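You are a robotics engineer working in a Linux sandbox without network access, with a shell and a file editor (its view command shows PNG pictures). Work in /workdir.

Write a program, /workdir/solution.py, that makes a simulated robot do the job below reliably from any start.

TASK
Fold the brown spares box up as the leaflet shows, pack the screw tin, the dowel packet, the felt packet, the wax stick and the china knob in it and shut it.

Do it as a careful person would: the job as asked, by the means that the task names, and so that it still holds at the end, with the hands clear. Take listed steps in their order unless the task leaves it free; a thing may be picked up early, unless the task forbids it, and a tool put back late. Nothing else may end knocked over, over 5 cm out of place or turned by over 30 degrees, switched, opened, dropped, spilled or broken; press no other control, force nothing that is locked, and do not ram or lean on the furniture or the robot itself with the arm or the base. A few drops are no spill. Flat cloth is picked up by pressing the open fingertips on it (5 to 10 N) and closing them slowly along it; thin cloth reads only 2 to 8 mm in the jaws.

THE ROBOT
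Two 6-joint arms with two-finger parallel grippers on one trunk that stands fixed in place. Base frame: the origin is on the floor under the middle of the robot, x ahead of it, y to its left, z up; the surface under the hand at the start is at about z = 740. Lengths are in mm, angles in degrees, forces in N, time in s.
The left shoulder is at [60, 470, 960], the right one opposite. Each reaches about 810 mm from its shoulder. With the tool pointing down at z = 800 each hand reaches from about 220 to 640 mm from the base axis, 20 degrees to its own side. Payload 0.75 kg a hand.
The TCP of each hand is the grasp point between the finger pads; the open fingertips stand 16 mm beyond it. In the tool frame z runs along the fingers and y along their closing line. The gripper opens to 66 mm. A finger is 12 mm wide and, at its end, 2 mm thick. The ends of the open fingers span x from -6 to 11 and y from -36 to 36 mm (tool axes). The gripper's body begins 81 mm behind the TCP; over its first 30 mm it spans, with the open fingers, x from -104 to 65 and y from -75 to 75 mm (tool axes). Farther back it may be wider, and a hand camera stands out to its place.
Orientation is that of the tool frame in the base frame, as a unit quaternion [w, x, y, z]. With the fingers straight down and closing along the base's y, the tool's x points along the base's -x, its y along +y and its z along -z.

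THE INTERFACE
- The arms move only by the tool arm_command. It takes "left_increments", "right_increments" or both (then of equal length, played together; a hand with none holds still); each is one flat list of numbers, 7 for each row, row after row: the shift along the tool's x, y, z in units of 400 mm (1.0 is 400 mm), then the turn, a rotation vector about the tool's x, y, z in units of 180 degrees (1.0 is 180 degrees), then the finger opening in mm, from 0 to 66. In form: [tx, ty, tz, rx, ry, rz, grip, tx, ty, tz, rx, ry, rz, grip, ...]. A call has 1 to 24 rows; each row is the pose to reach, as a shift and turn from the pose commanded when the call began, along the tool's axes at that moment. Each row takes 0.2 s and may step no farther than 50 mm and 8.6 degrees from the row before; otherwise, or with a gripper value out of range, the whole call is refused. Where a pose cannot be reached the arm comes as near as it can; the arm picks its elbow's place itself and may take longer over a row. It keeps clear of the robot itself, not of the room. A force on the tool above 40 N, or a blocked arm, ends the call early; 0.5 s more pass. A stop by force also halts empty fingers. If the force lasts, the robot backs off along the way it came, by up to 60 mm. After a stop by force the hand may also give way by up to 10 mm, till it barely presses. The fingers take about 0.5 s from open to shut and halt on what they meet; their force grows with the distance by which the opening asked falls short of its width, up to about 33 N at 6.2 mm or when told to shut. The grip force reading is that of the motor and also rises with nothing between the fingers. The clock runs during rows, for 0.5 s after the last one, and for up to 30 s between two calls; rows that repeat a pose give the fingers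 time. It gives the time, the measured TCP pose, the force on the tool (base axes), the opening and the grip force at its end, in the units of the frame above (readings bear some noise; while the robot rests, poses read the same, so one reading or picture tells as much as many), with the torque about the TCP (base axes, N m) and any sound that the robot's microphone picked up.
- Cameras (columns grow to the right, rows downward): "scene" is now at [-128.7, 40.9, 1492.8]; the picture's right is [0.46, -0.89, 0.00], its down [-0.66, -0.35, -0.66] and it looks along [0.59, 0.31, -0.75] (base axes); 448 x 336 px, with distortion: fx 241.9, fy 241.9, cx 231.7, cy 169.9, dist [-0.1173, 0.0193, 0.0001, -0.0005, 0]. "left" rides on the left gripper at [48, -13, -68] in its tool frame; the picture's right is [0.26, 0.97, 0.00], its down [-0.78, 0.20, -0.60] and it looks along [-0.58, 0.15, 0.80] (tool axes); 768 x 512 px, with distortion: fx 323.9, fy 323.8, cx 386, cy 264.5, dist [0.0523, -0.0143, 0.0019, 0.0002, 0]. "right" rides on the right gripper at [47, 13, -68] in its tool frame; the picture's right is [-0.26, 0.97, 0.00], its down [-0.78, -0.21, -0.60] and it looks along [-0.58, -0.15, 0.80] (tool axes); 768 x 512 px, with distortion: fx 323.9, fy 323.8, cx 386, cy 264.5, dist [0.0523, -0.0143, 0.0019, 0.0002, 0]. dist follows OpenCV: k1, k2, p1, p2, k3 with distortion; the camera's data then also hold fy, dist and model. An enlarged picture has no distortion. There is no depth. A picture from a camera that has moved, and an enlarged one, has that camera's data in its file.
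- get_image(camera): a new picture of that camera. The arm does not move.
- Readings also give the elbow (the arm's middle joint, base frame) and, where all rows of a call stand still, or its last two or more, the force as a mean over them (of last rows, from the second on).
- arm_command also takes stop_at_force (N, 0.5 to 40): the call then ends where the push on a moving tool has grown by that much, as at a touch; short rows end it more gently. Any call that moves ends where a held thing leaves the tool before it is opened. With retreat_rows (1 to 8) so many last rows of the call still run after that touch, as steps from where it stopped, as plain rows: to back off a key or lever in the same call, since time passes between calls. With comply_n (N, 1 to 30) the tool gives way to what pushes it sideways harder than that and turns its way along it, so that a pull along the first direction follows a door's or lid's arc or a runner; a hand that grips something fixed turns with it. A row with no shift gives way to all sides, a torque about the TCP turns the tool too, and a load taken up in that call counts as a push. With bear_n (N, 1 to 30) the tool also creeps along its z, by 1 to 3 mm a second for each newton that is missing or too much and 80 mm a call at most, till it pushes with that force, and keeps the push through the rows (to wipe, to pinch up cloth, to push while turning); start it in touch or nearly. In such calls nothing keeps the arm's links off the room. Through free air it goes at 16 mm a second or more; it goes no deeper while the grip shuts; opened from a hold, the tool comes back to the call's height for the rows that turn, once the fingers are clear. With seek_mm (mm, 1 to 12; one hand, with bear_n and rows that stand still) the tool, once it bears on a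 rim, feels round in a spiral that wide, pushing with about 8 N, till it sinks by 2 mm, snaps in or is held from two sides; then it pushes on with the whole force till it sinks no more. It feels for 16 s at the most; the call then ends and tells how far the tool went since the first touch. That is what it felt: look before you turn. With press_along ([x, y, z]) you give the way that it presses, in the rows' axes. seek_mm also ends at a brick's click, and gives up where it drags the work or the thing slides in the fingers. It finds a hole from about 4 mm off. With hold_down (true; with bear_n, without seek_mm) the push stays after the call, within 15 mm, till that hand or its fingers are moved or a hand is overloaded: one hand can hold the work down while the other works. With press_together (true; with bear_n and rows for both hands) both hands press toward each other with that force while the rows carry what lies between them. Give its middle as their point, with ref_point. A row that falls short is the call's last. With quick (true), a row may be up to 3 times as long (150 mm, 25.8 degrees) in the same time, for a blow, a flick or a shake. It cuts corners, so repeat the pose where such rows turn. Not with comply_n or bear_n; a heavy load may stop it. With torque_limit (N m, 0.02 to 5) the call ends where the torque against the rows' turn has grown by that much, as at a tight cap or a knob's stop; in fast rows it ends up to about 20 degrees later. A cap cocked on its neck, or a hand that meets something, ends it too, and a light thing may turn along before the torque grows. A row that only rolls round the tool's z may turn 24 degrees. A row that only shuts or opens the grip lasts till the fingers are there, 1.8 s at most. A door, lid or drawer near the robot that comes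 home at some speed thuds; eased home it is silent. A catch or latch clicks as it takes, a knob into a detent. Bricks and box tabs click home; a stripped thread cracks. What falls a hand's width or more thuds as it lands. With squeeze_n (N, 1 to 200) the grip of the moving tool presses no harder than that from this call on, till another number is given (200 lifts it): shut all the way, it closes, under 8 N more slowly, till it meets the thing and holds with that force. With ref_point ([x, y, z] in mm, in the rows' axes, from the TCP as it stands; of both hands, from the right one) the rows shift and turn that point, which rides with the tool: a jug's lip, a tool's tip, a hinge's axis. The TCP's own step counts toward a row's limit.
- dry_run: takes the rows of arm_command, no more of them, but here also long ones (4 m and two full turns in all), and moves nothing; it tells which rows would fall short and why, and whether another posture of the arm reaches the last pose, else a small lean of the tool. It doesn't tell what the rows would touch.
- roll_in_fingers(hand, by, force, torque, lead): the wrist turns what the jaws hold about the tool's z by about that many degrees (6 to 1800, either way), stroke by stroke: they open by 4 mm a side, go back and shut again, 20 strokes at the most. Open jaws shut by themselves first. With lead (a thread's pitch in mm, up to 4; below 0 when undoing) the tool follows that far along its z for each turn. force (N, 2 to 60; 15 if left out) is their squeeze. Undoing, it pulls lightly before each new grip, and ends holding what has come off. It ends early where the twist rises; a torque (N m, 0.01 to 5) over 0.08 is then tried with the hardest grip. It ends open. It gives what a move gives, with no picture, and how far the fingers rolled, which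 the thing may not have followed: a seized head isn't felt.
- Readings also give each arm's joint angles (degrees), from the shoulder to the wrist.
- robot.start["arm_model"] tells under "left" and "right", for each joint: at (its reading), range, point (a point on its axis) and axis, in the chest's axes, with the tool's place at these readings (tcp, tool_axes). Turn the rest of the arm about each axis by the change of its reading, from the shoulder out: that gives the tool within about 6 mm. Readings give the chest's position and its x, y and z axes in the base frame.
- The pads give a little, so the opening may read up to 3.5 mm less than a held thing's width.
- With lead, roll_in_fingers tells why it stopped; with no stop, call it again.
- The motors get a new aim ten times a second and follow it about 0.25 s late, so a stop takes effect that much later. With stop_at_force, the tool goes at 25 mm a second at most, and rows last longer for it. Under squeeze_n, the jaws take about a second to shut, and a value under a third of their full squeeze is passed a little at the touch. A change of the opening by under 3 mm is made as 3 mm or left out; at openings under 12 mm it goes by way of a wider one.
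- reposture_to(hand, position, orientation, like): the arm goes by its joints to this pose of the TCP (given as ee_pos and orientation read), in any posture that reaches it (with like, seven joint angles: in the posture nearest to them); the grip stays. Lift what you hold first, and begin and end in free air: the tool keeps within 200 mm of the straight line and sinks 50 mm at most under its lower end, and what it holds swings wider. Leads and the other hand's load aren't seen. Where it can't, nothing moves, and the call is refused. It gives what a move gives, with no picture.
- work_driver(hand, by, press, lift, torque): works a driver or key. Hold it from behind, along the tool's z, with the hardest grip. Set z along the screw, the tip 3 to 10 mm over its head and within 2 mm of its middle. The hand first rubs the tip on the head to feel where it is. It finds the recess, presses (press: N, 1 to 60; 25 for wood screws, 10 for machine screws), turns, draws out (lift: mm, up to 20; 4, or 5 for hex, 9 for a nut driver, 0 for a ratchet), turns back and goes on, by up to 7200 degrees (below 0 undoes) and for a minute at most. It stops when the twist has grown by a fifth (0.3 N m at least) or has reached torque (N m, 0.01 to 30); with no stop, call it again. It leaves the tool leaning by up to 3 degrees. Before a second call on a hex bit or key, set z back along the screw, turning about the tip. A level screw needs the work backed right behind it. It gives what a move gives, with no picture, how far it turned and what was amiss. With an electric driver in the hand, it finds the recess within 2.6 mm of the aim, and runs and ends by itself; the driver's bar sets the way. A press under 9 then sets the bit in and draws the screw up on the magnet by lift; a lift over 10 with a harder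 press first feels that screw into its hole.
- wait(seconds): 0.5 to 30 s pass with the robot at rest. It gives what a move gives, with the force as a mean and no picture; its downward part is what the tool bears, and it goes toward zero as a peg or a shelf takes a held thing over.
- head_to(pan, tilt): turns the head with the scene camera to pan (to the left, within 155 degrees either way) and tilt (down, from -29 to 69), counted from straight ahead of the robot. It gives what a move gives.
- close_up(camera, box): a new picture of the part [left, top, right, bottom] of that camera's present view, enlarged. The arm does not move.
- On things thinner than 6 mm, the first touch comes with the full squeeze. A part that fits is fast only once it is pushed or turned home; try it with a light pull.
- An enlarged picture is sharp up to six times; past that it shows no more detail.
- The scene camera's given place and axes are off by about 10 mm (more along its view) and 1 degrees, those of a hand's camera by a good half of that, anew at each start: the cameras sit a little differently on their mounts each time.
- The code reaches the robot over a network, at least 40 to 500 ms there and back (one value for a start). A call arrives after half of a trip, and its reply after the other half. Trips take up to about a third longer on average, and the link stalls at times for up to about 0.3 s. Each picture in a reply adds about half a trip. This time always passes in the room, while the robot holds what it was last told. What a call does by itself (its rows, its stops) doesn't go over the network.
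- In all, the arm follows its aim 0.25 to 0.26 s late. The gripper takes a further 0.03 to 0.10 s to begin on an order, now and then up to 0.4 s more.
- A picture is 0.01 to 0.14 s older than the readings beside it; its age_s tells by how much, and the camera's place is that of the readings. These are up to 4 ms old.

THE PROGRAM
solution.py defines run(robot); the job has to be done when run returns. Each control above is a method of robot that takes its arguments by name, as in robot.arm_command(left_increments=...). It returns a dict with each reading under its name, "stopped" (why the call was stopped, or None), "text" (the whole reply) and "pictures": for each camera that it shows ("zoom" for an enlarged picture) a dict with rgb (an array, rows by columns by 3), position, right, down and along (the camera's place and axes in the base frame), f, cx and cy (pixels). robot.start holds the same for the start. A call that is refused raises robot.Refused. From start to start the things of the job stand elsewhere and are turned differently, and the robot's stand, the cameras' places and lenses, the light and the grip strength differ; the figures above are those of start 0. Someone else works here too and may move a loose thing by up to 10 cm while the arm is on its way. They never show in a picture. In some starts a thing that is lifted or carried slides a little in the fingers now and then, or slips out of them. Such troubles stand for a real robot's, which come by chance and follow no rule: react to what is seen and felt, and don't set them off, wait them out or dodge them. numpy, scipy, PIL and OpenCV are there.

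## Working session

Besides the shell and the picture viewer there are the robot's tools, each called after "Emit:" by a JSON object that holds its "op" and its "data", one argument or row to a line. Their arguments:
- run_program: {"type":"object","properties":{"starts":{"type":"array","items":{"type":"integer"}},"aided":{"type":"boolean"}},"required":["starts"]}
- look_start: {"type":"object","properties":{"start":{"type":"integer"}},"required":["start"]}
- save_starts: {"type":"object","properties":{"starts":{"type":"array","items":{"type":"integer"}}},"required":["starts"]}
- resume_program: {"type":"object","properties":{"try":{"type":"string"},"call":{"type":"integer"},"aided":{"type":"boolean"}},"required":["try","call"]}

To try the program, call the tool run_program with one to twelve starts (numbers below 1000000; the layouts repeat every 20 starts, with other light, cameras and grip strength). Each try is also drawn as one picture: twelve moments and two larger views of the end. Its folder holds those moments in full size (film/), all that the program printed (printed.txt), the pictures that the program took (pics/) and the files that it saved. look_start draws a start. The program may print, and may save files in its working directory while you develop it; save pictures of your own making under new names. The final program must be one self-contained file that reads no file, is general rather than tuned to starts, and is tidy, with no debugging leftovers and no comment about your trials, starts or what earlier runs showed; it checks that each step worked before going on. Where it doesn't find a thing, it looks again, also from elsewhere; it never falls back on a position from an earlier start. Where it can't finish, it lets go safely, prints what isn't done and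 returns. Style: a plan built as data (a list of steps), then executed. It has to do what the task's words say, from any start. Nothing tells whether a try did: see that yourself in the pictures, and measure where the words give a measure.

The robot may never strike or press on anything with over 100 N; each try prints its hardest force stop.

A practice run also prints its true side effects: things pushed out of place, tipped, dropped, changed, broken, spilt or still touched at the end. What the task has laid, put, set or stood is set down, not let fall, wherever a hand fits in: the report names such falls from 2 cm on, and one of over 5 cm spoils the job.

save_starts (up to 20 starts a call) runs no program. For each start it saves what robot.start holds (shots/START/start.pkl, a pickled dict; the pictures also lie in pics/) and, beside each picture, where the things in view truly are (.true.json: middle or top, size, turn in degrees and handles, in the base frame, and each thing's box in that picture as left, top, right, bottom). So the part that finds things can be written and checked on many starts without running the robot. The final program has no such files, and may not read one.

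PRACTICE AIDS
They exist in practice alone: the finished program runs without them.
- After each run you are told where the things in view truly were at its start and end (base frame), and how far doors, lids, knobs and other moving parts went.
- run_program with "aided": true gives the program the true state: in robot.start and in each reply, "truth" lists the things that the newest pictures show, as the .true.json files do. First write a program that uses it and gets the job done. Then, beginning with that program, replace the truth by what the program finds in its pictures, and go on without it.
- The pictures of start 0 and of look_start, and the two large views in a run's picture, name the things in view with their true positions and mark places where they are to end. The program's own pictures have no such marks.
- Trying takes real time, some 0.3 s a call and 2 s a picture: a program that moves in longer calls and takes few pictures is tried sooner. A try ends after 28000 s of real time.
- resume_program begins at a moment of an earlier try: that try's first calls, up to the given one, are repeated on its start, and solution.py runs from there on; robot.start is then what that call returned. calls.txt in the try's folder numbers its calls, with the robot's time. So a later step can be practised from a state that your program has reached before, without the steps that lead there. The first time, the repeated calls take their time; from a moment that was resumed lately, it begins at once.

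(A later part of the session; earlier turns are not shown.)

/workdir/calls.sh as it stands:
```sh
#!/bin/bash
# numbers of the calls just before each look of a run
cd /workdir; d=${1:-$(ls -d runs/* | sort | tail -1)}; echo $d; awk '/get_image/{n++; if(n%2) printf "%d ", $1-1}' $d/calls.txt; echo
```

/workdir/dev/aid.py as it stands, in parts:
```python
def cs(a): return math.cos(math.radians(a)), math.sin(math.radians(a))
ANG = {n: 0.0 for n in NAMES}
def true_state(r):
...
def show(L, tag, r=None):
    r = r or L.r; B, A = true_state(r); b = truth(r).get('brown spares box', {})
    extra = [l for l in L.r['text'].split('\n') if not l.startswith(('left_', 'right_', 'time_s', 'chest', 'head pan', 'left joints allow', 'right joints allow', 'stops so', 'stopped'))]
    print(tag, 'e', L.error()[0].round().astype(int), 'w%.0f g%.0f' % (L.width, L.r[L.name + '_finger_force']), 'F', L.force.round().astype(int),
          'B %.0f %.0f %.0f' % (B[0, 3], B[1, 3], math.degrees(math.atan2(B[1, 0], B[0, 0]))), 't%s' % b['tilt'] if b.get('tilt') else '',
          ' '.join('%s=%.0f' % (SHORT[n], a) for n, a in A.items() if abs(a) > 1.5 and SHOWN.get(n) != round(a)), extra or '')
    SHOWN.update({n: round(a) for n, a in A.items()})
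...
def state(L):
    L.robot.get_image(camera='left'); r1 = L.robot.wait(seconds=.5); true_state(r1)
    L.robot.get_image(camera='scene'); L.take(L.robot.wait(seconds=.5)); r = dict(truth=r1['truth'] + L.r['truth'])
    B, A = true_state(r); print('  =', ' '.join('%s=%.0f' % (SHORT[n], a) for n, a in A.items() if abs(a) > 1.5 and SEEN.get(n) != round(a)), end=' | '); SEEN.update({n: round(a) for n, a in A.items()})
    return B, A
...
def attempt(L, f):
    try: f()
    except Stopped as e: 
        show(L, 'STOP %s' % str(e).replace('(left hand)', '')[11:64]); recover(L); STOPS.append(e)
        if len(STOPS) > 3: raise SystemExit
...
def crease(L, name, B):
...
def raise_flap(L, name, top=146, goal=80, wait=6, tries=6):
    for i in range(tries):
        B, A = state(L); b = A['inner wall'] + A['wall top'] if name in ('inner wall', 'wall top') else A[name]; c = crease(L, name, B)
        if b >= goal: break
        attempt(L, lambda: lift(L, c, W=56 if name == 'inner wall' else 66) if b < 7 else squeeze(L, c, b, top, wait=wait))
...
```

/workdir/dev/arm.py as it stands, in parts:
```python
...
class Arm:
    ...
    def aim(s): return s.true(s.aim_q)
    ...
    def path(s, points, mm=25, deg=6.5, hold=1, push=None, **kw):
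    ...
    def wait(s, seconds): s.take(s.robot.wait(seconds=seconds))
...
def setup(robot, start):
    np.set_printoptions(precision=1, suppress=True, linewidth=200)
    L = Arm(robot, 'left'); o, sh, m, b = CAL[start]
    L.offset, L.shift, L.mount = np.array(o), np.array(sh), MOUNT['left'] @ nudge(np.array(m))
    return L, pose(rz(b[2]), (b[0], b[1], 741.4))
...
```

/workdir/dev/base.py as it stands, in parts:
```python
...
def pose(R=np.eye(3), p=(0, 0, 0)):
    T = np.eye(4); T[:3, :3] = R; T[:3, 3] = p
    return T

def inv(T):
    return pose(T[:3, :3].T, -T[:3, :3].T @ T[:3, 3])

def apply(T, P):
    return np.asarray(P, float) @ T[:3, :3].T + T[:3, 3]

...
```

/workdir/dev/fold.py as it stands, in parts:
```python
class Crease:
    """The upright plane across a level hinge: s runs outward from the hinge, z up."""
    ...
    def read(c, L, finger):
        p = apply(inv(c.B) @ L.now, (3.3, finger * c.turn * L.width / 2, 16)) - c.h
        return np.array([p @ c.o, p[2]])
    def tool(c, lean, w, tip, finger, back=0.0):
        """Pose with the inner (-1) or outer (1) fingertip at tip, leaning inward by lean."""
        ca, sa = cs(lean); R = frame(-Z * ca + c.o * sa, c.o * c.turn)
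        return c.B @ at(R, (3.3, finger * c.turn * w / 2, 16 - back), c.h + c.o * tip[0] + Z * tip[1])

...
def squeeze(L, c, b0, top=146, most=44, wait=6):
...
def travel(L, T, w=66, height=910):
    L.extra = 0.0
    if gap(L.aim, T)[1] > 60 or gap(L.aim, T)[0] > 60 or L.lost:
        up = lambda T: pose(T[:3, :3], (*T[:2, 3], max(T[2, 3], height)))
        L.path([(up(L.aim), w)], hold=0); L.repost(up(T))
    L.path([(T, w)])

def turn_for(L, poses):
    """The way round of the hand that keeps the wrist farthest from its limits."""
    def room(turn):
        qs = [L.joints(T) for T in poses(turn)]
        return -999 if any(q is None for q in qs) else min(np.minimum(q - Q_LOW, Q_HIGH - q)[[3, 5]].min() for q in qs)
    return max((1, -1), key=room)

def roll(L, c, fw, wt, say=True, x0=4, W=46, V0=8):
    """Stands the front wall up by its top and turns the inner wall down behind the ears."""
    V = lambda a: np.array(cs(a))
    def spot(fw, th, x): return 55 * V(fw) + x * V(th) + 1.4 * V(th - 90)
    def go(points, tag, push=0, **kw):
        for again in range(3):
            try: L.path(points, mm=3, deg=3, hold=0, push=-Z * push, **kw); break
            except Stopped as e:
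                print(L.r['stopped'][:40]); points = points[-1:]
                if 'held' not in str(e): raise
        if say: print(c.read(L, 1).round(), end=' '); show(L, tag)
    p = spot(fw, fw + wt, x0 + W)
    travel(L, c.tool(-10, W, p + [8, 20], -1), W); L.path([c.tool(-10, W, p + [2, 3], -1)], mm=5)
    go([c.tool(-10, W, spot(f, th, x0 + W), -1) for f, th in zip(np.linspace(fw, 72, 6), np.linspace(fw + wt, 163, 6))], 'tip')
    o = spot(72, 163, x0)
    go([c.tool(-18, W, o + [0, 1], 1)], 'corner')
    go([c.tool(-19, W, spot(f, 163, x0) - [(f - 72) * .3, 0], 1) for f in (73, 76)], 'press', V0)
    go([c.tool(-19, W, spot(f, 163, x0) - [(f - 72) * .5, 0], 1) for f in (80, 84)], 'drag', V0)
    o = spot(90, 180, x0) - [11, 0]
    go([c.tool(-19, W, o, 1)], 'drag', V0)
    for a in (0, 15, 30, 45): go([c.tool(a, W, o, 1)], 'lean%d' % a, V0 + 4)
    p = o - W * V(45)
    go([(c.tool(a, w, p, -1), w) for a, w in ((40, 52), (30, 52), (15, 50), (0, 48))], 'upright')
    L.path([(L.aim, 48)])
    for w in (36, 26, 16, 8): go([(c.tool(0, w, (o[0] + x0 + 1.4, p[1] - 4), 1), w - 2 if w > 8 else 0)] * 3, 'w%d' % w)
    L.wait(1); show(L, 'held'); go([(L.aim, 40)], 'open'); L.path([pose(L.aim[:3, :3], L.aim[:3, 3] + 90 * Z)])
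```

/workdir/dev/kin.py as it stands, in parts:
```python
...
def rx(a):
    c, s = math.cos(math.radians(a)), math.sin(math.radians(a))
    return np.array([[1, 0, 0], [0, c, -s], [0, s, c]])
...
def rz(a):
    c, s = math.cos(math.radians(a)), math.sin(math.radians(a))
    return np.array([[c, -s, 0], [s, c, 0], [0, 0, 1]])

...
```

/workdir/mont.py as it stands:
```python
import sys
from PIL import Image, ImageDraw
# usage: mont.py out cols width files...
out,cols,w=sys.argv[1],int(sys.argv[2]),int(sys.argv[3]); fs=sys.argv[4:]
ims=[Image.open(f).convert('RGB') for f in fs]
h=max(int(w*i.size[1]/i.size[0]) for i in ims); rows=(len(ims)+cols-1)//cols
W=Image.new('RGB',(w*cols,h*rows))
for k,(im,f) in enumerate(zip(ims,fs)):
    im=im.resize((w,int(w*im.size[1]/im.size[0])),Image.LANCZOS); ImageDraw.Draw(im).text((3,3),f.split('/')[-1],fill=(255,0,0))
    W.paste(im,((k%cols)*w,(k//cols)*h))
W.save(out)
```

Emit:
{"op": "resume_program", "data": {
  "try": "067_start1",
  "call": 537,
  "aided": true
}}

```text
start 1: the program ran to its end; ended at 858 s after 2 calls; force stops 0; side effects: spares inner is still touched; picture: runs/068_start1/film.png
truly, at the start (base frame, mm): brown spares box middle [451.0, 396.0, 741.0], turned 6.0 degrees; screw tin middle [453.0, 96.0, 753.0], turned -96.0 degrees; brown spares box inside top [451.0, 397.0, 743.0], turned 6.0 degrees; dowel packet middle [359.0, 80.0, 753.0], turned -90.0 degrees; felt packet middle [442.0, 12.0, 752.0], turned -104.0 degrees; wax stick middle [347.0, -35.0, 752.0], turned -101.0 degrees; china knob middle [437.0, -66.0, 756.0], turned -96.0 degrees; flat grey tray middle [399.0, 18.0, 745.0], turned -96.0 degrees; brown spares box inner wall middle [469.0, 226.0, 741.0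], turned to -0.0 degrees (shut 90.0, open 0.0); brown spares box left front ear middle [339.0, 276.0, 741.0], turned to -0.0 degrees (shut 90.0, open 0.0); brown spares box wall top middle [466.0, 256.0, 741.0], turned to -0.0 degrees (shut 90.0, open 0.0); brown spares box left side middle [328.0, 383.0, 741.0], turned to 0.0 degrees (shut 90.0, open 0.0); brown spares box front wall middle [463.0, 287.0, 741.0], turned to -0.0 degrees (shut 90.0, open 0.0); brown spares box left back ear middle [317.0, 490.0, 741.0], turned to 0.0 degrees (shut 90.0, open 0.0)
truly, at the end (base frame, mm): brown spares box middle [480.0, 509.0, 741.0], turned -12.0 degrees; screw tin middle [453.0, 96.0, 753.0], turned -96.0 degrees; brown spares box inside top [480.0, 511.0, 743.0], turned -12.0 degrees; dowel packet middle [359.0, 80.0, 753.0], turned -90.0 degrees; felt packet middle [442.0, 12.0, 752.0], turned -104.0 degrees; wax stick middle [347.0, -35.0, 752.0], turned -101.0 degrees; china knob middle [437.0, -66.0, 756.0], turned -96.0 degrees; brown spares box inner wall middle [467.0, 452.0, 793.0], turned to 31.8 degrees (shut 90.0, open 0.0); brown spares box wall top middle [461.0, 423.0, 797.0], turned to 79.1 degrees (shut 90.0, open 0.0); brown spares box front wall middle [461.0, 425.0, 769.0], turned to 79.4 degrees (shut 90.0, open 0.0); brown spares box left front ear middle [397.0, 447.0, 769.0], turned to 89.5 degrees (shut 90.0, open 0.0); brown spares box left side middle [385.0, 530.0, 769.0], turned to 89.3 degrees (shut 90.0, open 0.0); brown spares box right side middle [573.0, 489.0, 769.0], turned to 92.0 degrees (shut 90.0, open 0.0); brown spares box left back ear middle [431.0, 603.0, 769.0], turned to 84.2 degrees (shut 90.0, open 0.0); brown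 spares box right back ear middle [563.0, 577.0, 768.0], turned to 79.5 degrees (shut 90.0, open 0.0); brown spares box back wall middle [503.0, 616.0, 741.0], turned to 0.0 degrees (shut 90.0, open 0.0)
truly, parts that move: brown spares box inner wall turns from 90 (shut) to 0 (open) degrees: -0 at the start, -2.3 to 31.8 on the way, 31.8 at the end; brown spares box left front ear turns from 90 (shut) to 0 (open) degrees: -0 at the start, -0 to 89.5 on the way, 89.5 at the end; brown spares box wall top turns from 90 (shut) to 0 (open) degrees: -0 at the start, -0 to 102.4 on the way, 79.1 at the end; brown spares box left side turns from 90 (shut) to 0 (open) degrees: 0 at the start, 0 to 91.3 on the way, 89.3 at the end; brown spares box front wall turns from 90 (shut) to 0 (open) degrees: -0 at the start, -0 to 79.4 on the way, 79.4 at the end; brown spares box left back ear turns from 90 (shut) to 0 (open) degrees: 0 at the start, 0 to 84.2 on the way, 84.2 at the end; brown spares box right side turns from 90 (shut) to 0 (open) degrees: 87 at the start, 87 to 92 on the way, 92 at the end; brown spares box right back ear turns from 90 (shut) to 0 (open) degrees: 79.5 at the start, 79.5 to 79.5 on the way, 79.5 at the end
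{'inner wall': (28.7, [461.0, 426.0, 798.0]), 'wall top': (81.6, [460.0, 420.0, 796.0]), 'front wall': (79.3, [462.0, 430.0, 741.0]), 'left side': (89.5, [385.0, 530.0, 741.0]), 'right side': (92.0, [574.0, 489.0, 741.0]), 'left back ear': (84.2, [402.0, 607.0, 770.0]), 'right back ear': (79.5, [590.0, 565.0, 770.0]), 'back wall': (0.0, [497.0, 589.0, 741.0])}
{'inner wall': (30.6, [461.0, 426.0, 798.0]), 'wall top': (80.1, [460.0, 420.0, 796.0]), 'front wall': (79.4, [462.0, 430.0, 741.0]), 'left front ear': (89.5, [368.0, 454.0, 770.0]), 'left side': (89.4, [385.0, 530.0, 741.0]), 'right side': (92.0, [574.0, 489.0, 741.0]), 'left back ear': (84.2, [402.0, 607.0, 770.0]), 'right back ear': (79.5, [590.0, 565.0, 770.0]), 'back wall': (0.0, [497.0, 589.0, 741.0])}
```

```bash
cd /workdir; ls runs/068_start1/pics | tail -4; python3 mont.py v/m.png 2 700 $(ls runs/068_start1/pics/*.png | tail -2)
```

```text
598_left.json
598_left.png
599_zoom.json
599_zoom.png
```

View /workdir/v/m.png

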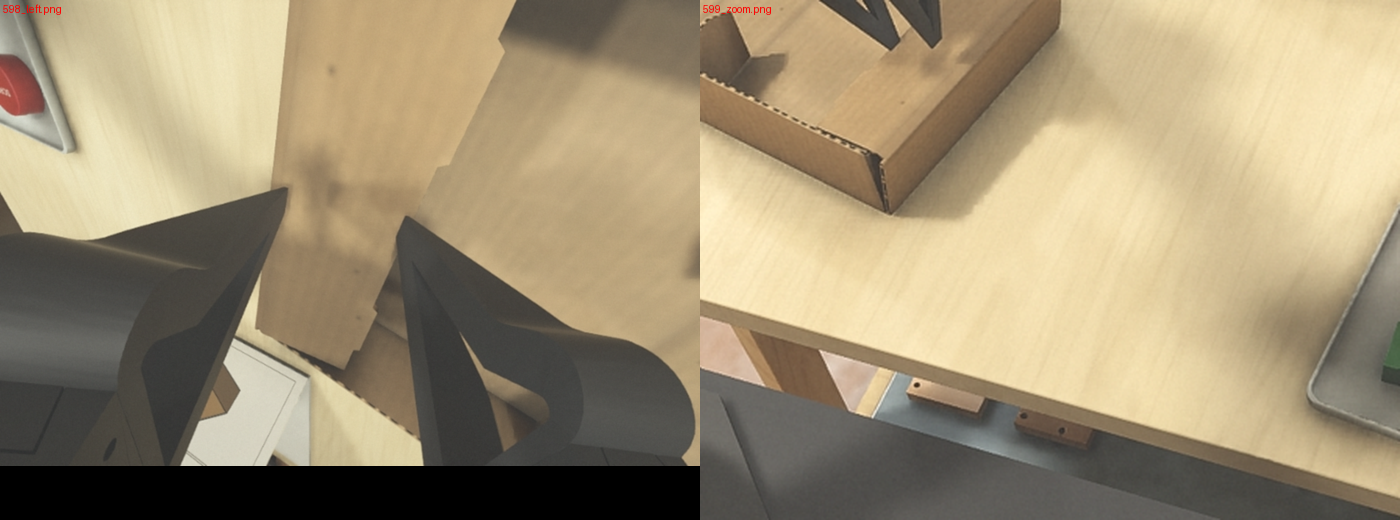

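```bash
cd /workdir; python - <<'E'
s=open('dev/fold.py').read()
s=s[:s.index('def roll(')]
s+='''def roll(L, c, fw, wt, say=True, x0=2.5, W=48, V0=7):
    """Stands the front wall up by its top and turns the inner wall down behind the ears."""
    V = lambda a: np.array(cs(a)); out = c.B[:3, :3] @ c.o
    def spot(fw, th, x): return 55 * V(fw) + x * V(th) + 1.4 * V(th - 90)
    def go(points, tag, push=0, drag=0, **kw):
        for again in range(3):
            try: L.path(points, mm=3, deg=3, hold=0, push=-Z * push - out * drag, **kw); break
            except Stopped as e:
                print(L.r['stopped'][:40]); points = points[-1:]
                if 'held' not in str(e): raise
        if say: print((c.read(L, 1) - [(apply(inv(c.B), true_state(L.r)[0][:3, 3])) @ c.o, 0]).round(), end=' '); show(L, tag)
    p = spot(fw, fw + wt, x0 + W)
    travel(L, c.tool(-10, W, p + [8, 20], -1), W); L.path([c.tool(-10, W, p + [2, 3], -1)], mm=5)
    go([c.tool(-10, W, spot(f, th, x0 + W), -1) for f, th in zip(np.linspace(fw, 69, 6), np.linspace(fw + wt, 163, 6))], 'tip')
    B, A = true_state(L.r); fw = A['front wall']; th = fw + A['wall top']; c.B = B
    o = spot(fw, th, x0); a = th - 181
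    go([c.tool(a, W, o + [0, 1], 1)], 'corner')
    go([c.tool(a - 1, W, spot(f, th, x0), 1) for f in (fw + 1, fw + 4)], 'press', V0, V0 * .5)
    go([c.tool(a - 1, W, spot(f, th, x0) - [(f - fw) * .2, 0], 1) for f in (78, 82)], 'drag', V0, V0 * .5)
    o = spot(90, 180, x0) - [8, 0]
    go([c.tool(a - 1, W, o, 1)], 'drag', V0, V0 * .5)
    B, A = true_state(L.r); c.B = B; o = spot(90, 180, x0)
    for a in (0, 15, 30, 45): go([c.tool(a, W, o, 1)], 'lean%d' % a, V0 + 6)
    p = o - W * V(45)
    go([(c.tool(a, w, p, -1), w) for a, w in ((40, 54), (30, 54), (15, 52), (0, 48))], 'upright', 6)
    for w in (36, 26, 16, 8): go([(c.tool(0, w, (1.4, p[1] - 4), 1), w - 2 if w > 8 else 0)] * 3, 'w%d' % w)
    L.wait(1); show(L, 'held'); go([(L.aim, 40)], 'open'); L.path([pose(L.aim[:3, :3], L.aim[:3, 3] + 90 * Z)])
'''
open('dev/fold.py','w').write(s)
E
cat > dev/e1.py <<'E'
def run(robot):
    L,B=setup(robot,1); L.lost=True; ANG['front wall']=62
    B,A=state(L); c=crease(L,'front wall',B); attempt(L,lambda:roll(L,c,A['front wall'],A['wall top']+A['inner wall']))
    state(L)
E
./b.sh base.py kin.py vis.py box.py arm.py aid.py fold.py e1.py
```

```text
(no output)
```

Emit:
{"op": "resume_program", "data": {
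  "try": "059_start1",
  "call": 521,
  "aided": true
}}

```text
start 1: the program ran to its end; ended at 865 s after 21 calls; force stops 1, the hardest at 40 N; side effects: none; picture: runs/069_start1/film.png
truly, at the start (base frame, mm): brown spares box middle [451.0, 396.0, 741.0], turned 6.0 degrees; screw tin middle [453.0, 96.0, 753.0], turned -96.0 degrees; brown spares box inside top [451.0, 397.0, 743.0], turned 6.0 degrees; dowel packet middle [359.0, 80.0, 753.0], turned -90.0 degrees; felt packet middle [442.0, 12.0, 752.0], turned -104.0 degrees; wax stick middle [347.0, -35.0, 752.0], turned -101.0 degrees; china knob middle [437.0, -66.0, 756.0], turned -96.0 degrees; flat grey tray middle [399.0, 18.0, 745.0], turned -96.0 degrees; brown spares box inner wall middle [469.0, 226.0, 741.0], turned to -0.0 degrees (shut 90.0, open 0.0); brown spares box left front ear middle [339.0, 276.0, 741.0], turned to -0.0 degrees (shut 90.0, open 0.0); brown spares box wall top middle [466.0, 256.0, 741.0], turned to -0.0 degrees (shut 90.0, open 0.0); brown spares box left side middle [328.0, 383.0, 741.0], turned to 0.0 degrees (shut 90.0, open 0.0); brown spares box front wall middle [463.0, 287.0, 741.0], turned to -0.0 degrees (shut 90.0, open 0.0); brown spares box left back ear middle [317.0, 490.0, 741.0], turned to 0.0 degrees (shut 90.0, open 0.0)
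truly, at the end (base frame, mm): brown spares box middle [491.0, 550.0, 742.0], turned -13.0 degrees; screw tin middle [453.0, 96.0, 753.0], turned -96.0 degrees; brown spares box inside top [491.0, 551.0, 743.0], turned -13.0 degrees; dowel packet middle [359.0, 80.0, 753.0], turned -90.0 degrees; felt packet middle [442.0, 12.0, 752.0], turned -104.0 degrees; wax stick middle [347.0, -35.0, 752.0], turned -101.0 degrees; china knob middle [437.0, -66.0, 756.0], turned -96.0 degrees; brown spares box inner wall middle [474.0, 474.0, 803.0], turned to 7.6 degrees (shut 90.0, open 0.0); brown spares box wall top middle [467.0, 447.0, 791.0], turned to 89.3 degrees (shut 90.0, open 0.0); brown spares box front wall middle [470.0, 457.0, 766.0], turned to 60.5 degrees (shut 90.0, open 0.0); brown spares box left side middle [396.0, 571.0, 769.0], turned to 89.3 degrees (shut 90.0, open 0.0); brown spares box right side middle [586.0, 528.0, 769.0], turned to 87.0 degrees (shut 90.0, open 0.0); brown spares box left back ear middle [443.0, 644.0, 769.0], turned to 84.2 degrees (shut 90.0, open 0.0); brown spares box right back ear middle [577.0, 616.0, 770.0], turned to 79.5 degrees (shut 90.0, open 0.0); brown spares box back wall middle [515.0, 656.0, 742.0], turned to 0.0 degrees (shut 90.0, open 0.0); flat grey tray middle [399.0, 18.0, 745.0], turned -96.0 degrees
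truly, parts that move: brown spares box inner wall turns from 90 (shut) to 0 (open) degrees: -0 at the start, -1.3 to 14.8 on the way, 7.6 at the end; brown spares box left front ear turns from 90 (shut) to 0 (open) degrees: -0 at the start, -0 to 145.4 on the way, 89.5 at the end; brown spares box wall top turns from 90 (shut) to 0 (open) degrees: -0 at the start, -0 to 101.9 on the way, 89.3 at the end; brown spares box left side turns from 90 (shut) to 0 (open) degrees: 0 at the start, 0 to 90.4 on the way, 89.3 at the end; brown spares box front wall turns from 90 (shut) to 0 (open) degrees: -0 at the start, -0 to 67.1 on the way, 60.5 at the end; brown spares box left back ear turns from 90 (shut) to 0 (open) degrees: 0 at the start, 0 to 84.2 on the way, 84.2 at the end; brown spares box right side turns from 90 (shut) to 0 (open) degrees: 87 at the start, 86.9 to 90.3 on the way, 87 at the end; brown spares box right back ear turns from 90 (shut) to 0 (open) degrees: 79.5 at the start, 79.5 to 79.5 on the way, 79.5 at the end
  = ls=89 rs=87 lfe=89 lbe=84 rbe=80 fw=61 wt=72 | [19. 60.] tip e [1 0 1] w48 g0 F [0 0 2] B 477 495 -12  ls=89 rs=87 lfe=89 lbe=84 rbe=80 fw=67 wt=95 
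[20. 54.] corner e [0 0 0] w48 g0 F [1 0 0] B 477 495 -12  fw=65 wt=94 
[21. 52.] press e [-2  2 -2] w48 g0 F [ 0 -1  3] B 477 502 -13  fw=62 wt=97 
[22. 52.] drag e [-2  2 -5] w48 g0 F [ 1 -3  5] B 480 515 -13  fw=60 wt=99 
[22. 51.] drag e [-3  1 -5] w48 g0 F [ 1 -2  3] B 482 527 -13  fw=59 wt=101 
[21. 61.] lean0 e [-3 -9  4] w47 g0 F [-6 -7 19] B 486 542 -13  ls=90 rs=90 lfe=121 fw=58 wt=102 iw=9 
[16. 70.] lean15 e [-2 -5 14] w45 g0 F [-15  -5  33] B 486 542 -13  lfe=137 fw=60 wt=97 iw=15 
stopped in row 3 (left hand): the force 
STOP row 3 : the force on the tool passed its limit at 40  e [0 0 0] w47 g0 F [2 0 8] B 488 543 -13  lfe=145 fw=61 iw=14 
  = lfe=90 fw=60 wt=89 iw=8 |
```

```bash
cd /workdir; python - <<'E'
s=open('dev/fold.py').read()
s=s[:s.index('def roll(')]
s+='''def roll(L, c, fw, wt, say=True, x=42, extra=10):
    """Stands the front wall up by its top and turns the inner wall down behind the ears."""
    V = lambda a: np.array(cs(a)); out = c.B[:3, :3] @ c.o
    def spot(fw, th, x): return 55 * V(fw) + x * V(th) + 1.4 * V(th - 90)
    def go(points, tag, push=0, drag=0, **kw):
        for again in range(3):
            try: L.path(points, mm=5, deg=3, hold=0, push=-Z * push - out * drag, **kw); break
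            except Stopped as e:
                print(L.r['stopped'][:40]); points = points[-1:]
                if 'held' not in str(e): raise
        if say: print((c.read(L, -1) - [(apply(inv(c.B), true_state(L.r)[0][:3, 3])) @ c.o, 0]).round(), end=' '); show(L, tag)
    p = spot(fw, fw + wt, x); W = 60
    travel(L, c.tool(-6, W, p + [8, 20], -1), W); L.path([c.tool(-6, W, p + [2, 3], -1)], mm=5)
    way = [c.tool(-6, W, spot(fw + (90 - fw) * f, fw + wt + (180 - fw - wt) * f, x) - [extra * f, 0], -1) for f in np.linspace(0, 1, 9)]
    go(way[:7], 'tip'); go(way[7:], 'tip')
    B, A = true_state(L.r); c.B = B; r = -6.8 - c.read(L, -1)[0]
    def P(a):
        p = np.array([-6.8, 55]) + r * V(180 + a) + 1.4 * V(90 + a); w = 4 - p[0] - 2.6 * a / 90
        return c.tool(0, w, p, -1), w
    for a in (10, 20, 35, 50, 65, 78, 90): go([P(a - 5), P(a)], 'a%d' % a, 5 if a < 60 else 0)
    go([(L.aim, 0)] * 3, 'shut')
    L.wait(1); show(L, 'held'); go([(L.aim, 40)], 'open'); L.path([pose(L.aim[:3, :3], L.aim[:3, 3] + 90 * Z)])
'''
open('dev/fold.py','w').write(s)
E
cat > dev/e1.py <<'E'
def run(robot):
    L,B=setup(robot,1); L.lost=True; ANG['front wall']=62
    B,A=state(L); c=crease(L,'front wall',B); attempt(L,lambda:squeeze(L,c,A['front wall'],132,wait=1))
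    for n in ('left side','right side'):
        B,A=state(L); c=crease(L,n,B); attempt(L,lambda:squeeze(L,c,A[n],95,wait=1))
    B,A=state(L); c=crease(L,'front wall',B); attempt(L,lambda:roll(L,c,A['front wall'],A['wall top']+A['inner wall']))
    state(L)
E
./b.sh base.py kin.py vis.py box.py arm.py aid.py fold.py e1.py
```

```text
(no output)
```

Emit:
{"op": "resume_program", "data": {
  "try": "058_start1",
  "call": 489,
  "aided": true
}}

```text
start 1: the program ran to its end; ended at 890 s after 72 calls; force stops 0; side effects: none; picture: runs/070_start1/film.png
truly, at the start (base frame, mm): brown spares box middle [451.0, 396.0, 741.0], turned 6.0 degrees; screw tin middle [453.0, 96.0, 753.0], turned -96.0 degrees; brown spares box inside top [451.0, 397.0, 743.0], turned 6.0 degrees; dowel packet middle [359.0, 80.0, 753.0], turned -90.0 degrees; felt packet middle [442.0, 12.0, 752.0], turned -104.0 degrees; wax stick middle [347.0, -35.0, 752.0], turned -101.0 degrees; china knob middle [437.0, -66.0, 756.0], turned -96.0 degrees; flat grey tray middle [399.0, 18.0, 745.0], turned -96.0 degrees; brown spares box inner wall middle [469.0, 226.0, 741.0], turned to -0.0 degrees (shut 90.0, open 0.0); brown spares box left front ear middle [339.0, 276.0, 741.0], turned to -0.0 degrees (shut 90.0, open 0.0); brown spares box wall top middle [466.0, 256.0, 741.0], turned to -0.0 degrees (shut 90.0, open 0.0); brown spares box left side middle [328.0, 383.0, 741.0], turned to 0.0 degrees (shut 90.0, open 0.0); brown spares box front wall middle [463.0, 287.0, 741.0], turned to -0.0 degrees (shut 90.0, open 0.0); brown spares box left back ear middle [317.0, 490.0, 741.0], turned to 0.0 degrees (shut 90.0, open 0.0)
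truly, at the end (base frame, mm): brown spares box middle [482.0, 515.0, 742.0], turned -13.0 degrees; screw tin middle [453.0, 96.0, 753.0], turned -96.0 degrees; brown spares box inside top [483.0, 516.0, 743.0], turned -13.0 degrees; dowel packet middle [359.0, 80.0, 753.0], turned -90.0 degrees; felt packet middle [442.0, 12.0, 752.0], turned -104.0 degrees; wax stick middle [347.0, -35.0, 752.0], turned -101.0 degrees; china knob middle [437.0, -66.0, 756.0], turned -96.0 degrees; brown spares box inner wall middle [466.0, 443.0, 797.0], turned to 31.3 degrees (shut 90.0, open 0.0); brown spares box wall top middle [459.0, 414.0, 793.0], turned to 79.7 degrees (shut 90.0, open 0.0); brown spares box front wall middle [461.0, 423.0, 766.0], turned to 63.6 degrees (shut 90.0, open 0.0); brown spares box left side middle [388.0, 536.0, 769.0], turned to 89.4 degrees (shut 90.0, open 0.0); brown spares box right side middle [577.0, 493.0, 769.0], turned to 89.1 degrees (shut 90.0, open 0.0); brown spares box left back ear middle [434.0, 609.0, 769.0], turned to 84.0 degrees (shut 90.0, open 0.0); brown spares box right back ear middle [567.0, 581.0, 769.0], turned to 79.3 degrees (shut 90.0, open 0.0); brown spares box back wall middle [506.0, 621.0, 742.0], turned to -0.0 degrees (shut 90.0, open 0.0); flat grey tray middle [399.0, 18.0, 745.0], turned -96.0 degrees
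truly, parts that move: brown spares box inner wall turns from 90 (shut) to 0 (open) degrees: -0 at the start, -1.3 to 64.6 on the way, 31.3 at the end; brown spares box left front ear turns from 90 (shut) to 0 (open) degrees: -0 at the start, -0 to 137.8 on the way, 88.5 at the end; brown spares box wall top turns from 90 (shut) to 0 (open) degrees: -0 at the start, -0 to 97.4 on the way, 79.7 at the end; brown spares box left side turns from 90 (shut) to 0 (open) degrees: 0 at the start, 0 to 92 on the way, 89.4 at the end; brown spares box front wall turns from 90 (shut) to 0 (open) degrees: -0 at the start, -0 to 104.5 on the way, 63.6 at the end; brown spares box left back ear turns from 90 (shut) to 0 (open) degrees: 0 at the start, 0 to 84.2 on the way, 84 at the end; brown spares box right front ear turns from 90 (shut) to 0 (open) degrees: 89.1 at the start, 89.1 to 89.4 on the way, 89.3 at the end; brown spares box right side turns from 90 (shut) to 0 (open) degrees: 69.9 at the start, 60.4 to 92 on the way, 89.1 at the end
  = ls=72 rs=70 lfe=89 lbe=84 rbe=80 fw=62 wt=72 | STOP row 3 : the held thing left the tool; the commanded p e [0 0 0] w34 g0 F [-2 -1 10] B 482 504 -13  ls=61 rs=60 lfe=138 lbe=84 rbe=79 fw=104 wt=58 
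  = lfe=90 rfe=89 rbe=79 | sq95 e [-3  0  0] w59 g9 F [-11   1  20] B 490 520 -13  ls=92 rs=70 lfe=90 rfe=89 fw=62 wt=72 
  = ls=89 | sq95 e [-1 -1  1] w58 g9 F [10 -1 18] B 486 520 -13  ls=89 rs=92 fw=61 
  = rs=87 fw=61 | [-37.  67.] tip e [2 0 3] w62 g0 F [-1 -2  1] B 487 525 -13  rs=87 fw=72 wt=94 
[-47.  58.] tip e [ 2 -1  1] w62 g0 F [-2 -1  2] B 486 526 -13  rs=89 lfe=91 fw=80 wt=96 iw=3 
[-43.  51.] a10 e [-3 -2  2] w52 g5 F [-5 -2 15] B 484 529 -14  ls=90 rs=91 lfe=92 fw=81 wt=92 iw=13 
[-43.  48.] a20 e [-2  0  6] w52 g7 F [-8  0 19] B 484 529 -14  rs=92 lfe=93 fw=82 wt=89 iw=20 
[-41.  46.] a35 e [ 2  1 12] w49 g11 F [-8  1 24] B 488 529 -13  ls=89 lfe=90 fw=83 wt=81 iw=33 
[-33.  23.] a50 e [-2  1 -2] w36 g0 F [0 1 3] B 486 527 -14  ls=90 rs=90 fw=88 wt=95 iw=46 
[-23.  21.] a65 e [0 2 1] w26 g2 F [0 0 5] B 486 529 -13  fw=89 wt=97 iw=58 
[-19.  20.] a78 e [1 4 3] w22 g11 F [ 0  4 11] B 487 529 -13  iw=63 
[-19.  20.] a90 e [2 8 4] w21 g21 F [-2  6 17] B 487 529 -13  iw=64 
[-19.  20.] shut e [2 8 5] w21 g21 F [-1  6 18] B 487 529 -13  wt=96 
held e [2 8 4] w21 g21 F [-1  6 17] B 487 529 -13  iw=65 
[-31.  16.] open e [1 1 1] w40 g0 F [1 1 2] B 485 520 -13  wt=97 iw=52 
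  = rs=89 lfe=88 fw=64 wt=80 iw=31 |
```

```bash
cd /workdir; tail -22 runs/070_start1/calls.txt | tr '\n' ';'; cat > dev/e1.py <<'E'
def run(robot):
    L,B=setup(robot,1); ANG.update({'front wall':89,'wall top':97})
    B=pose(rz(-13),(486,529,741.5)); c=crease(L,'front wall',B)
    def go(points, tag, push=0, **kw):
        for again in range(3):
            try: L.path(points, mm=5, deg=3, hold=0, push=-Z * push, **kw); break
            except Stopped as e:
                print(L.r['stopped'][:40]); points = points[-1:]
                if 'held' not in str(e): raise
        print(c.read(L, -1).round(), end=' '); show(L, tag)
    go([(c.tool(0,34,(2,12),1),34),(c.tool(0,34,(2,4),1),34)],'low',squeeze_n=200)
    go([(c.tool(0,26,(2,4),1),24),(c.tool(0,20,(2,4),1),0)]+[(c.tool(0,18,(2,4),1),0)]*3,'shut')
    for t in (2,5,10): L.wait(t); show(L,'held')
    go([(L.aim, 40)], 'open'); L.path([pose(L.aim[:3, :3], L.aim[:3, 3] + 90 * Z)]); state(L)
E
./b.sh base.py kin.py vis.py box.py arm.py aid.py fold.py e1.py
```

```text
540 861.1 s wait;541 862.6 s arm_command;542 864.4 s reposture_to;543 865.8 s arm_command;544 867.5 s arm_command;545 870.8 s arm_command;546 872.2 s arm_command;547 873.7 s arm_command;548 875.3 s arm_command;549 877.1 s arm_command;550 878.4 s arm_command;551 879.5 s arm_command;552 880.6 s arm_command;553 881.6 s arm_command;554 882.9 s arm_command;555 884.5 s wait;556 885.6 s arm_command;557 887.3 s arm_command;558 887.5 s get_image;559 888.7 s wait;560 888.8 s get_image;561 890.1 s wait;
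```

Emit:
{"op": "resume_program", "data": {
  "try": "070_start1",
  "call": 551,
  "aided": true
}}

```text
start 1: the program ran to its end; ended at 908 s after 11 calls; force stops 0; side effects: none; picture: runs/071_start1/film.png
truly, at the start (base frame, mm): brown spares box middle [451.0, 396.0, 741.0], turned 6.0 degrees; screw tin middle [453.0, 96.0, 753.0], turned -96.0 degrees; brown spares box inside top [451.0, 397.0, 743.0], turned 6.0 degrees; dowel packet middle [359.0, 80.0, 753.0], turned -90.0 degrees; felt packet middle [442.0, 12.0, 752.0], turned -104.0 degrees; wax stick middle [347.0, -35.0, 752.0], turned -101.0 degrees; china knob middle [437.0, -66.0, 756.0], turned -96.0 degrees; flat grey tray middle [399.0, 18.0, 745.0], turned -96.0 degrees; brown spares box inner wall middle [469.0, 226.0, 741.0], turned to -0.0 degrees (shut 90.0, open 0.0); brown spares box left front ear middle [339.0, 276.0, 741.0], turned to -0.0 degrees (shut 90.0, open 0.0); brown spares box wall top middle [466.0, 256.0, 741.0], turned to -0.0 degrees (shut 90.0, open 0.0); brown spares box left side middle [328.0, 383.0, 741.0], turned to 0.0 degrees (shut 90.0, open 0.0); brown spares box front wall middle [463.0, 287.0, 741.0], turned to -0.0 degrees (shut 90.0, open 0.0); brown spares box left back ear middle [317.0, 490.0, 741.0], turned to 0.0 degrees (shut 90.0, open 0.0)
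truly, at the end (base frame, mm): brown spares box middle [487.0, 528.0, 742.0], turned -13.0 degrees; screw tin middle [453.0, 96.0, 753.0], turned -96.0 degrees; brown spares box inside top [487.0, 530.0, 743.0], turned -13.0 degrees; dowel packet middle [359.0, 80.0, 753.0], turned -90.0 degrees; felt packet middle [442.0, 12.0, 752.0], turned -104.0 degrees; wax stick middle [347.0, -35.0, 752.0], turned -101.0 degrees; china knob middle [437.0, -66.0, 756.0], turned -96.0 degrees; brown spares box wall top middle [469.0, 452.0, 797.0], turned to 85.0 degrees (shut 90.0, open 0.0); brown spares box inner wall middle [470.0, 456.0, 770.0], turned to 94.2 degrees (shut 90.0, open 0.0); brown spares box front wall middle [469.0, 449.0, 769.0], turned to 89.5 degrees (shut 90.0, open 0.0); brown spares box left side middle [393.0, 550.0, 769.0], turned to 90.0 degrees (shut 90.0, open 0.0); brown spares box right side middle [581.0, 507.0, 769.0], turned to 89.7 degrees (shut 90.0, open 0.0); brown spares box left back ear middle [439.0, 623.0, 769.0], turned to 83.9 degrees (shut 90.0, open 0.0); brown spares box right back ear middle [572.0, 595.0, 769.0], turned to 79.2 degrees (shut 90.0, open 0.0); brown spares box back wall middle [511.0, 635.0, 742.0], turned to -0.2 degrees (shut 90.0, open 0.0); flat grey tray middle [399.0, 18.0, 745.0], turned -96.0 degrees
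truly, parts that move: brown spares box inner wall turns from 90 (shut) to 0 (open) degrees: -0 at the start, -1.3 to 107.4 on the way, 94.2 at the end; brown spares box left front ear turns from 90 (shut) to 0 (open) degrees: -0 at the start, -0 to 137.8 on the way, 89.6 at the end; brown spares box wall top turns from 90 (shut) to 0 (open) degrees: -0 at the start, -0 to 97.4 on the way, 85 at the end; brown spares box left side turns from 90 (shut) to 0 (open) degrees: 0 at the start, 0 to 92 on the way, 90 at the end; brown spares box front wall turns from 90 (shut) to 0 (open) degrees: -0 at the start, -0 to 104.5 on the way, 89.5 at the end; brown spares box left back ear turns from 90 (shut) to 0 (open) degrees: 0 at the start, 0 to 84.2 on the way, 83.9 at the end; brown spares box right front ear turns from 90 (shut) to 0 (open) degrees: 89.1 at the start, 89.1 to 137.4 on the way, 89.6 at the end; brown spares box right side turns from 90 (shut) to 0 (open) degrees: 69.9 at the start, 60.4 to 92 on the way, 89.7 at the end
[-27.   5.] low e [ 1 -4  1] w33 g2 F [ 0 -1  2] B 486 526 -13  ls=90 rs=90 lfe=90 rfe=90 lbe=84 fw=89 wt=97 iw=57 
[-17.   4.] shut e [ 2 -3  0] w26 g21 F [ 3  1 -3] B 485 522 -13  wt=95 iw=66 
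held e [ 1 -3  1] w26 g20 F [ 2  0 -3] B 485 522 -13  wt=93 iw=68 
held e [ 1 -4  1] w20 g17 F [ 2  0 -1] B 485 524 -13 t1 wt=80 iw=87 
held e [ 1 -4  3] w8 g18 F [ 0  1 -1] B 487 529 -13  fw=90 wt=73 iw=107 
[-23.   6.] open e [ 2 -5  2] w40 g0 F [3 0 0] B 487 528 -13  wt=85 iw=94 ['heard: click, click']
  = ls=90 rs=90 lfe=90 rfe=90 lbe=84 rbe=79 fw=90 wt=85 iw=94 |
```

```bash
cd /workdir; tail -3 runs/071_start1/calls.txt | tr '\n' ';'; cat >> dev/fold.py <<'E'

def take_front(L, B, depth=30):
    c = Crease(B, (0, -81.6), (0, -1), 55, 1)
    c.turn = turn_for(L, lambda t: [Crease(B, (0, -81.6), (0, -1), 55, t).tool(a, 0, (-3, 30), 1) for a in (0, 45, 90)])
    c.h += 3.3 * inv(B)[:3, :3] @ c.tool(0, 0, (0, 0), 1)[:3, 0] * 0
    T = c.tool(0, 0, (-3.4, 55 - depth), 1)
    travel(L, c.tool(0, 0, (-3.4, 75), 1), 36); L.path([T], mm=12); L.path([(T, 0)], hold=4, squeeze_n=12)
    return c

def slide(L, B, goal):
    c = take_front(L, B); hold = inv(B) @ L.aim
    L.path([goal @ hold], mm=15); show(L, 'slid')
    L.path([(L.aim, 36)], hold=2); L.path([pose(L.aim[:3, :3], L.aim[:3, 3] + 60 * Z)])
E
cat > dev/e1.py <<'E'
def run(robot):
    L,B=setup(robot,1); L.lost=True; ANG.update({'front wall':89.5,'wall top':85,'inner wall':94})
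    B,A=state(L); attempt(L,lambda:slide(L,B,pose(rz(0),(430,310,741.5))))
    for n in ('lid flap','left lid wing','right lid wing'): raise_flap(L,n,150,84,wait=1,tries=5)
    state(L)
E
./b.sh base.py kin.py vis.py box.py arm.py aid.py fold.py e1.py
```

```text
560 906.2 s wait;561 906.3 s get_image;562 907.6 s wait;
```

Emit:
{"op": "resume_program", "data": {
  "try": "071_start1",
  "call": 558,
  "aided": true
}}

```text
start 1: the program ran to its end; ended at 1377 s after 293 calls; force stops 0; side effects: none; picture: runs/072_start1/film.png
truly, at the start (base frame, mm): brown spares box middle [451.0, 396.0, 741.0], turned 6.0 degrees; screw tin middle [453.0, 96.0, 753.0], turned -96.0 degrees; brown spares box inside top [451.0, 397.0, 743.0], turned 6.0 degrees; dowel packet middle [359.0, 80.0, 753.0], turned -90.0 degrees; felt packet middle [442.0, 12.0, 752.0], turned -104.0 degrees; wax stick middle [347.0, -35.0, 752.0], turned -101.0 degrees; china knob middle [437.0, -66.0, 756.0], turned -96.0 degrees; flat grey tray middle [399.0, 18.0, 745.0], turned -96.0 degrees; brown spares box inner wall middle [469.0, 226.0, 741.0], turned to -0.0 degrees (shut 90.0, open 0.0); brown spares box left front ear middle [339.0, 276.0, 741.0], turned to -0.0 degrees (shut 90.0, open 0.0); brown spares box wall top middle [466.0, 256.0, 741.0], turned to -0.0 degrees (shut 90.0, open 0.0); brown spares box left side middle [328.0, 383.0, 741.0], turned to 0.0 degrees (shut 90.0, open 0.0); brown spares box front wall middle [463.0, 287.0, 741.0], turned to -0.0 degrees (shut 90.0, open 0.0); brown spares box left back ear middle [317.0, 490.0, 741.0], turned to 0.0 degrees (shut 90.0, open 0.0)
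truly, at the end (base frame, mm): brown spares box middle [424.0, 294.0, 742.0], turned 0.0 degrees; screw tin middle [453.0, 96.0, 753.0], turned -96.0 degrees; brown spares box inside top [424.0, 295.0, 743.0], turned 0.0 degrees; dowel packet middle [359.0, 80.0, 753.0], turned -90.0 degrees; felt packet middle [442.0, 12.0, 752.0], turned -104.0 degrees; wax stick middle [347.0, -35.0, 752.0], turned -101.0 degrees; china knob middle [437.0, -66.0, 756.0], turned -96.0 degrees; brown spares box right lid wing middle [518.0, 510.0, 763.0], turned to 89.5 degrees (shut 90.0, open 0.0); brown spares box lid middle [426.0, 507.0, 741.0], turned to 0.0 degrees (shut 90.0, open 0.0); brown spares box lid flap middle [426.0, 590.0, 764.0], turned to 73.5 degrees (shut 90.0, open 0.0); brown spares box right back ear middle [492.0, 377.0, 769.0], turned to 79.2 degrees (shut 90.0, open 0.0); brown spares box back wall middle [425.0, 403.0, 742.0], turned to -0.0 degrees (shut 90.0, open 0.0); brown spares box left lid wing middle [334.0, 511.0, 763.0], turned to 91.0 degrees (shut 90.0, open 0.0); brown spares box left back ear middle [357.0, 376.0, 769.0], turned to 83.9 degrees (shut 90.0, open 0.0); brown spares box right side middle [520.0, 293.0, 769.0], turned to 89.7 degrees (shut 90.0, open 0.0); flat grey tray middle [399.0, 18.0, 745.0], turned -96.0 degrees
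truly, parts that move: brown spares box inner wall turns from 90 (shut) to 0 (open) degrees: -0 at the start, -0 to 107.4 on the way, 92.6 at the end; brown spares box left front ear turns from 90 (shut) to 0 (open) degrees: -0 at the start, -0 to -0 on the way, -0 at the end; brown spares box wall top turns from 90 (shut) to 0 (open) degrees: -0 at the start, -0 to 97.4 on the way, 86.7 at the end; brown spares box left side turns from 90 (shut) to 0 (open) degrees: 0 at the start, 0 to 90.1 on the way, 90 at the end; brown spares box front wall turns from 90 (shut) to 0 (open) degrees: -0 at the start, -0 to 89.9 on the way, 89.5 at the end; brown spares box left back ear turns from 90 (shut) to 0 (open) degrees: 0 at the start, 0 to 84 on the way, 83.9 at the end; brown spares box right side turns from 90 (shut) to 0 (open) degrees: 90.1 at the start, 89.7 to 90.1 on the way, 89.7 at the end; brown spares box right back ear turns from 90 (shut) to 0 (open) degrees: 79.3 at the start, 79.2 to 79.3 on the way, 79.2 at the end
  = ls=90 rs=90 lbe=84 rbe=79 fw=90 wt=85 iw=94 | slid e [-1  0  0] w9 g12 F [-3  1  0] B 431 310 -0  ls=90 rs=90 lbe=84 rbe=79 fw=90 wt=86 iw=94 
  = wt=87 iw=93 | lifted e [0 3 0] w52 g6 F [ 2  6 16] B 432 304 0  wt=87 iw=93 lf=55 
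  = fw=89 lf=28 | sq122 e [-4  3 -1] w19 g0 F [-2  6 20] B 430 298 0  fw=89 lf=124 
  = lf=69 | sq150 e [0 1 0] w22 g0 F [ 2  4 21] B 431 298 0  lf=154 
  = lf=68 | sq149 e [0 0 0] w22 g0 F [ 1  3 18] B 431 302 0  lf=153 
  = lf=71 | sq149 e [-1  0  0] w21 g0 F [ 2  5 21] B 430 310 -0  lf=155 
  = fw=90 lf=73 | lifted e [-4  1  0] w52 g5 F [-9 -1 16] B 428 296 -1  fw=90 llw=57 lf=73 
  = llw=29 | sq122 e [-3  0 -1] w20 g0 F [-7  0 22] B 432 294 -2  llw=124 
  = llw=70 | sq149 e [-1  0 -1] w21 g0 F [-5 -1 21] B 432 294 -2  llw=156 
  = llw=78 | sq149 e [-2  0 -1] w21 g0 F [-6  1 22] B 429 295 0   
  = llw=91 |   =  | lifted e [-1  0 -1] w52 g4 F [ 7  0 14] B 424 295 1  llw=91 rlw=53 
  = rlw=27 | sq121 e [-2  1 -1] w19 g0 F [ 7  0 20] B 423 294 2  rlw=129 lf=74 
  = rlw=71 lf=74 | sq150 e [-2  1  0] w21 g0 F [ 5 -1 17] B 423 293 1  rlw=155 
  = rlw=73 | sq149 e [-2  0 -1] w22 g0 F [ 8  0 16] B 425 295 -0  rlw=154 
  = rlw=72 | sq150 e [-2  0  0] w21 g0 F [ 7 -1 15] B 424 294 -0  rlw=155 
  = rlw=90 |
```

```bash
cd /workdir; ./calls.sh | tail -1 | awk '{print $(NF-1), $NF}'; cat >> dev/fold.py <<'E'

def tip_up(L, B, top=100):
    c = take_front(L, B); L.path([(L.aim, 0)], squeeze_n=200); hold = inv(B) @ L.aim; h = np.array([0, 81.6, 0])
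    def P(a, sink=0):
        R = rx(-a); return B @ pose(R, h - R @ h - sink * Z) @ hold
    for a in range(25, top + 1, 25):
        L.path([P(x, 3 * min(1, x / 20)) for x in range(a - 20, a + 1, 5)], hold=1); show(L, 'tip%d' % a)
    L.path([P(x, 3 * min(1, x / 20)) for x in range(top, -1, -5)]); show(L, 'down')
    L.path([(L.aim, 36)], hold=2); L.path([pose(L.aim[:3, :3], L.aim[:3, 3] + 60 * Z)])
E
cat > dev/e1.py <<'E'
def run(robot):
    L,B=setup(robot,1); L.lost=True; ANG.update({'front wall':89.5,'wall top':86,'inner wall':93})
    B,A=state(L); c=crease(L,'lid flap',B); attempt(L,lambda:squeeze(L,c,A['lid flap'],108,wait=1))
    B,A=state(L); attempt(L,lambda:slide(L,B,pose(rz(0),(430,370,741.5))))
    B,A=state(L); attempt(L,lambda:tip_up(L,B))
    state(L)
E
./b.sh base.py kin.py vis.py box.py arm.py aid.py fold.py e1.py
```

```text
829 847
```

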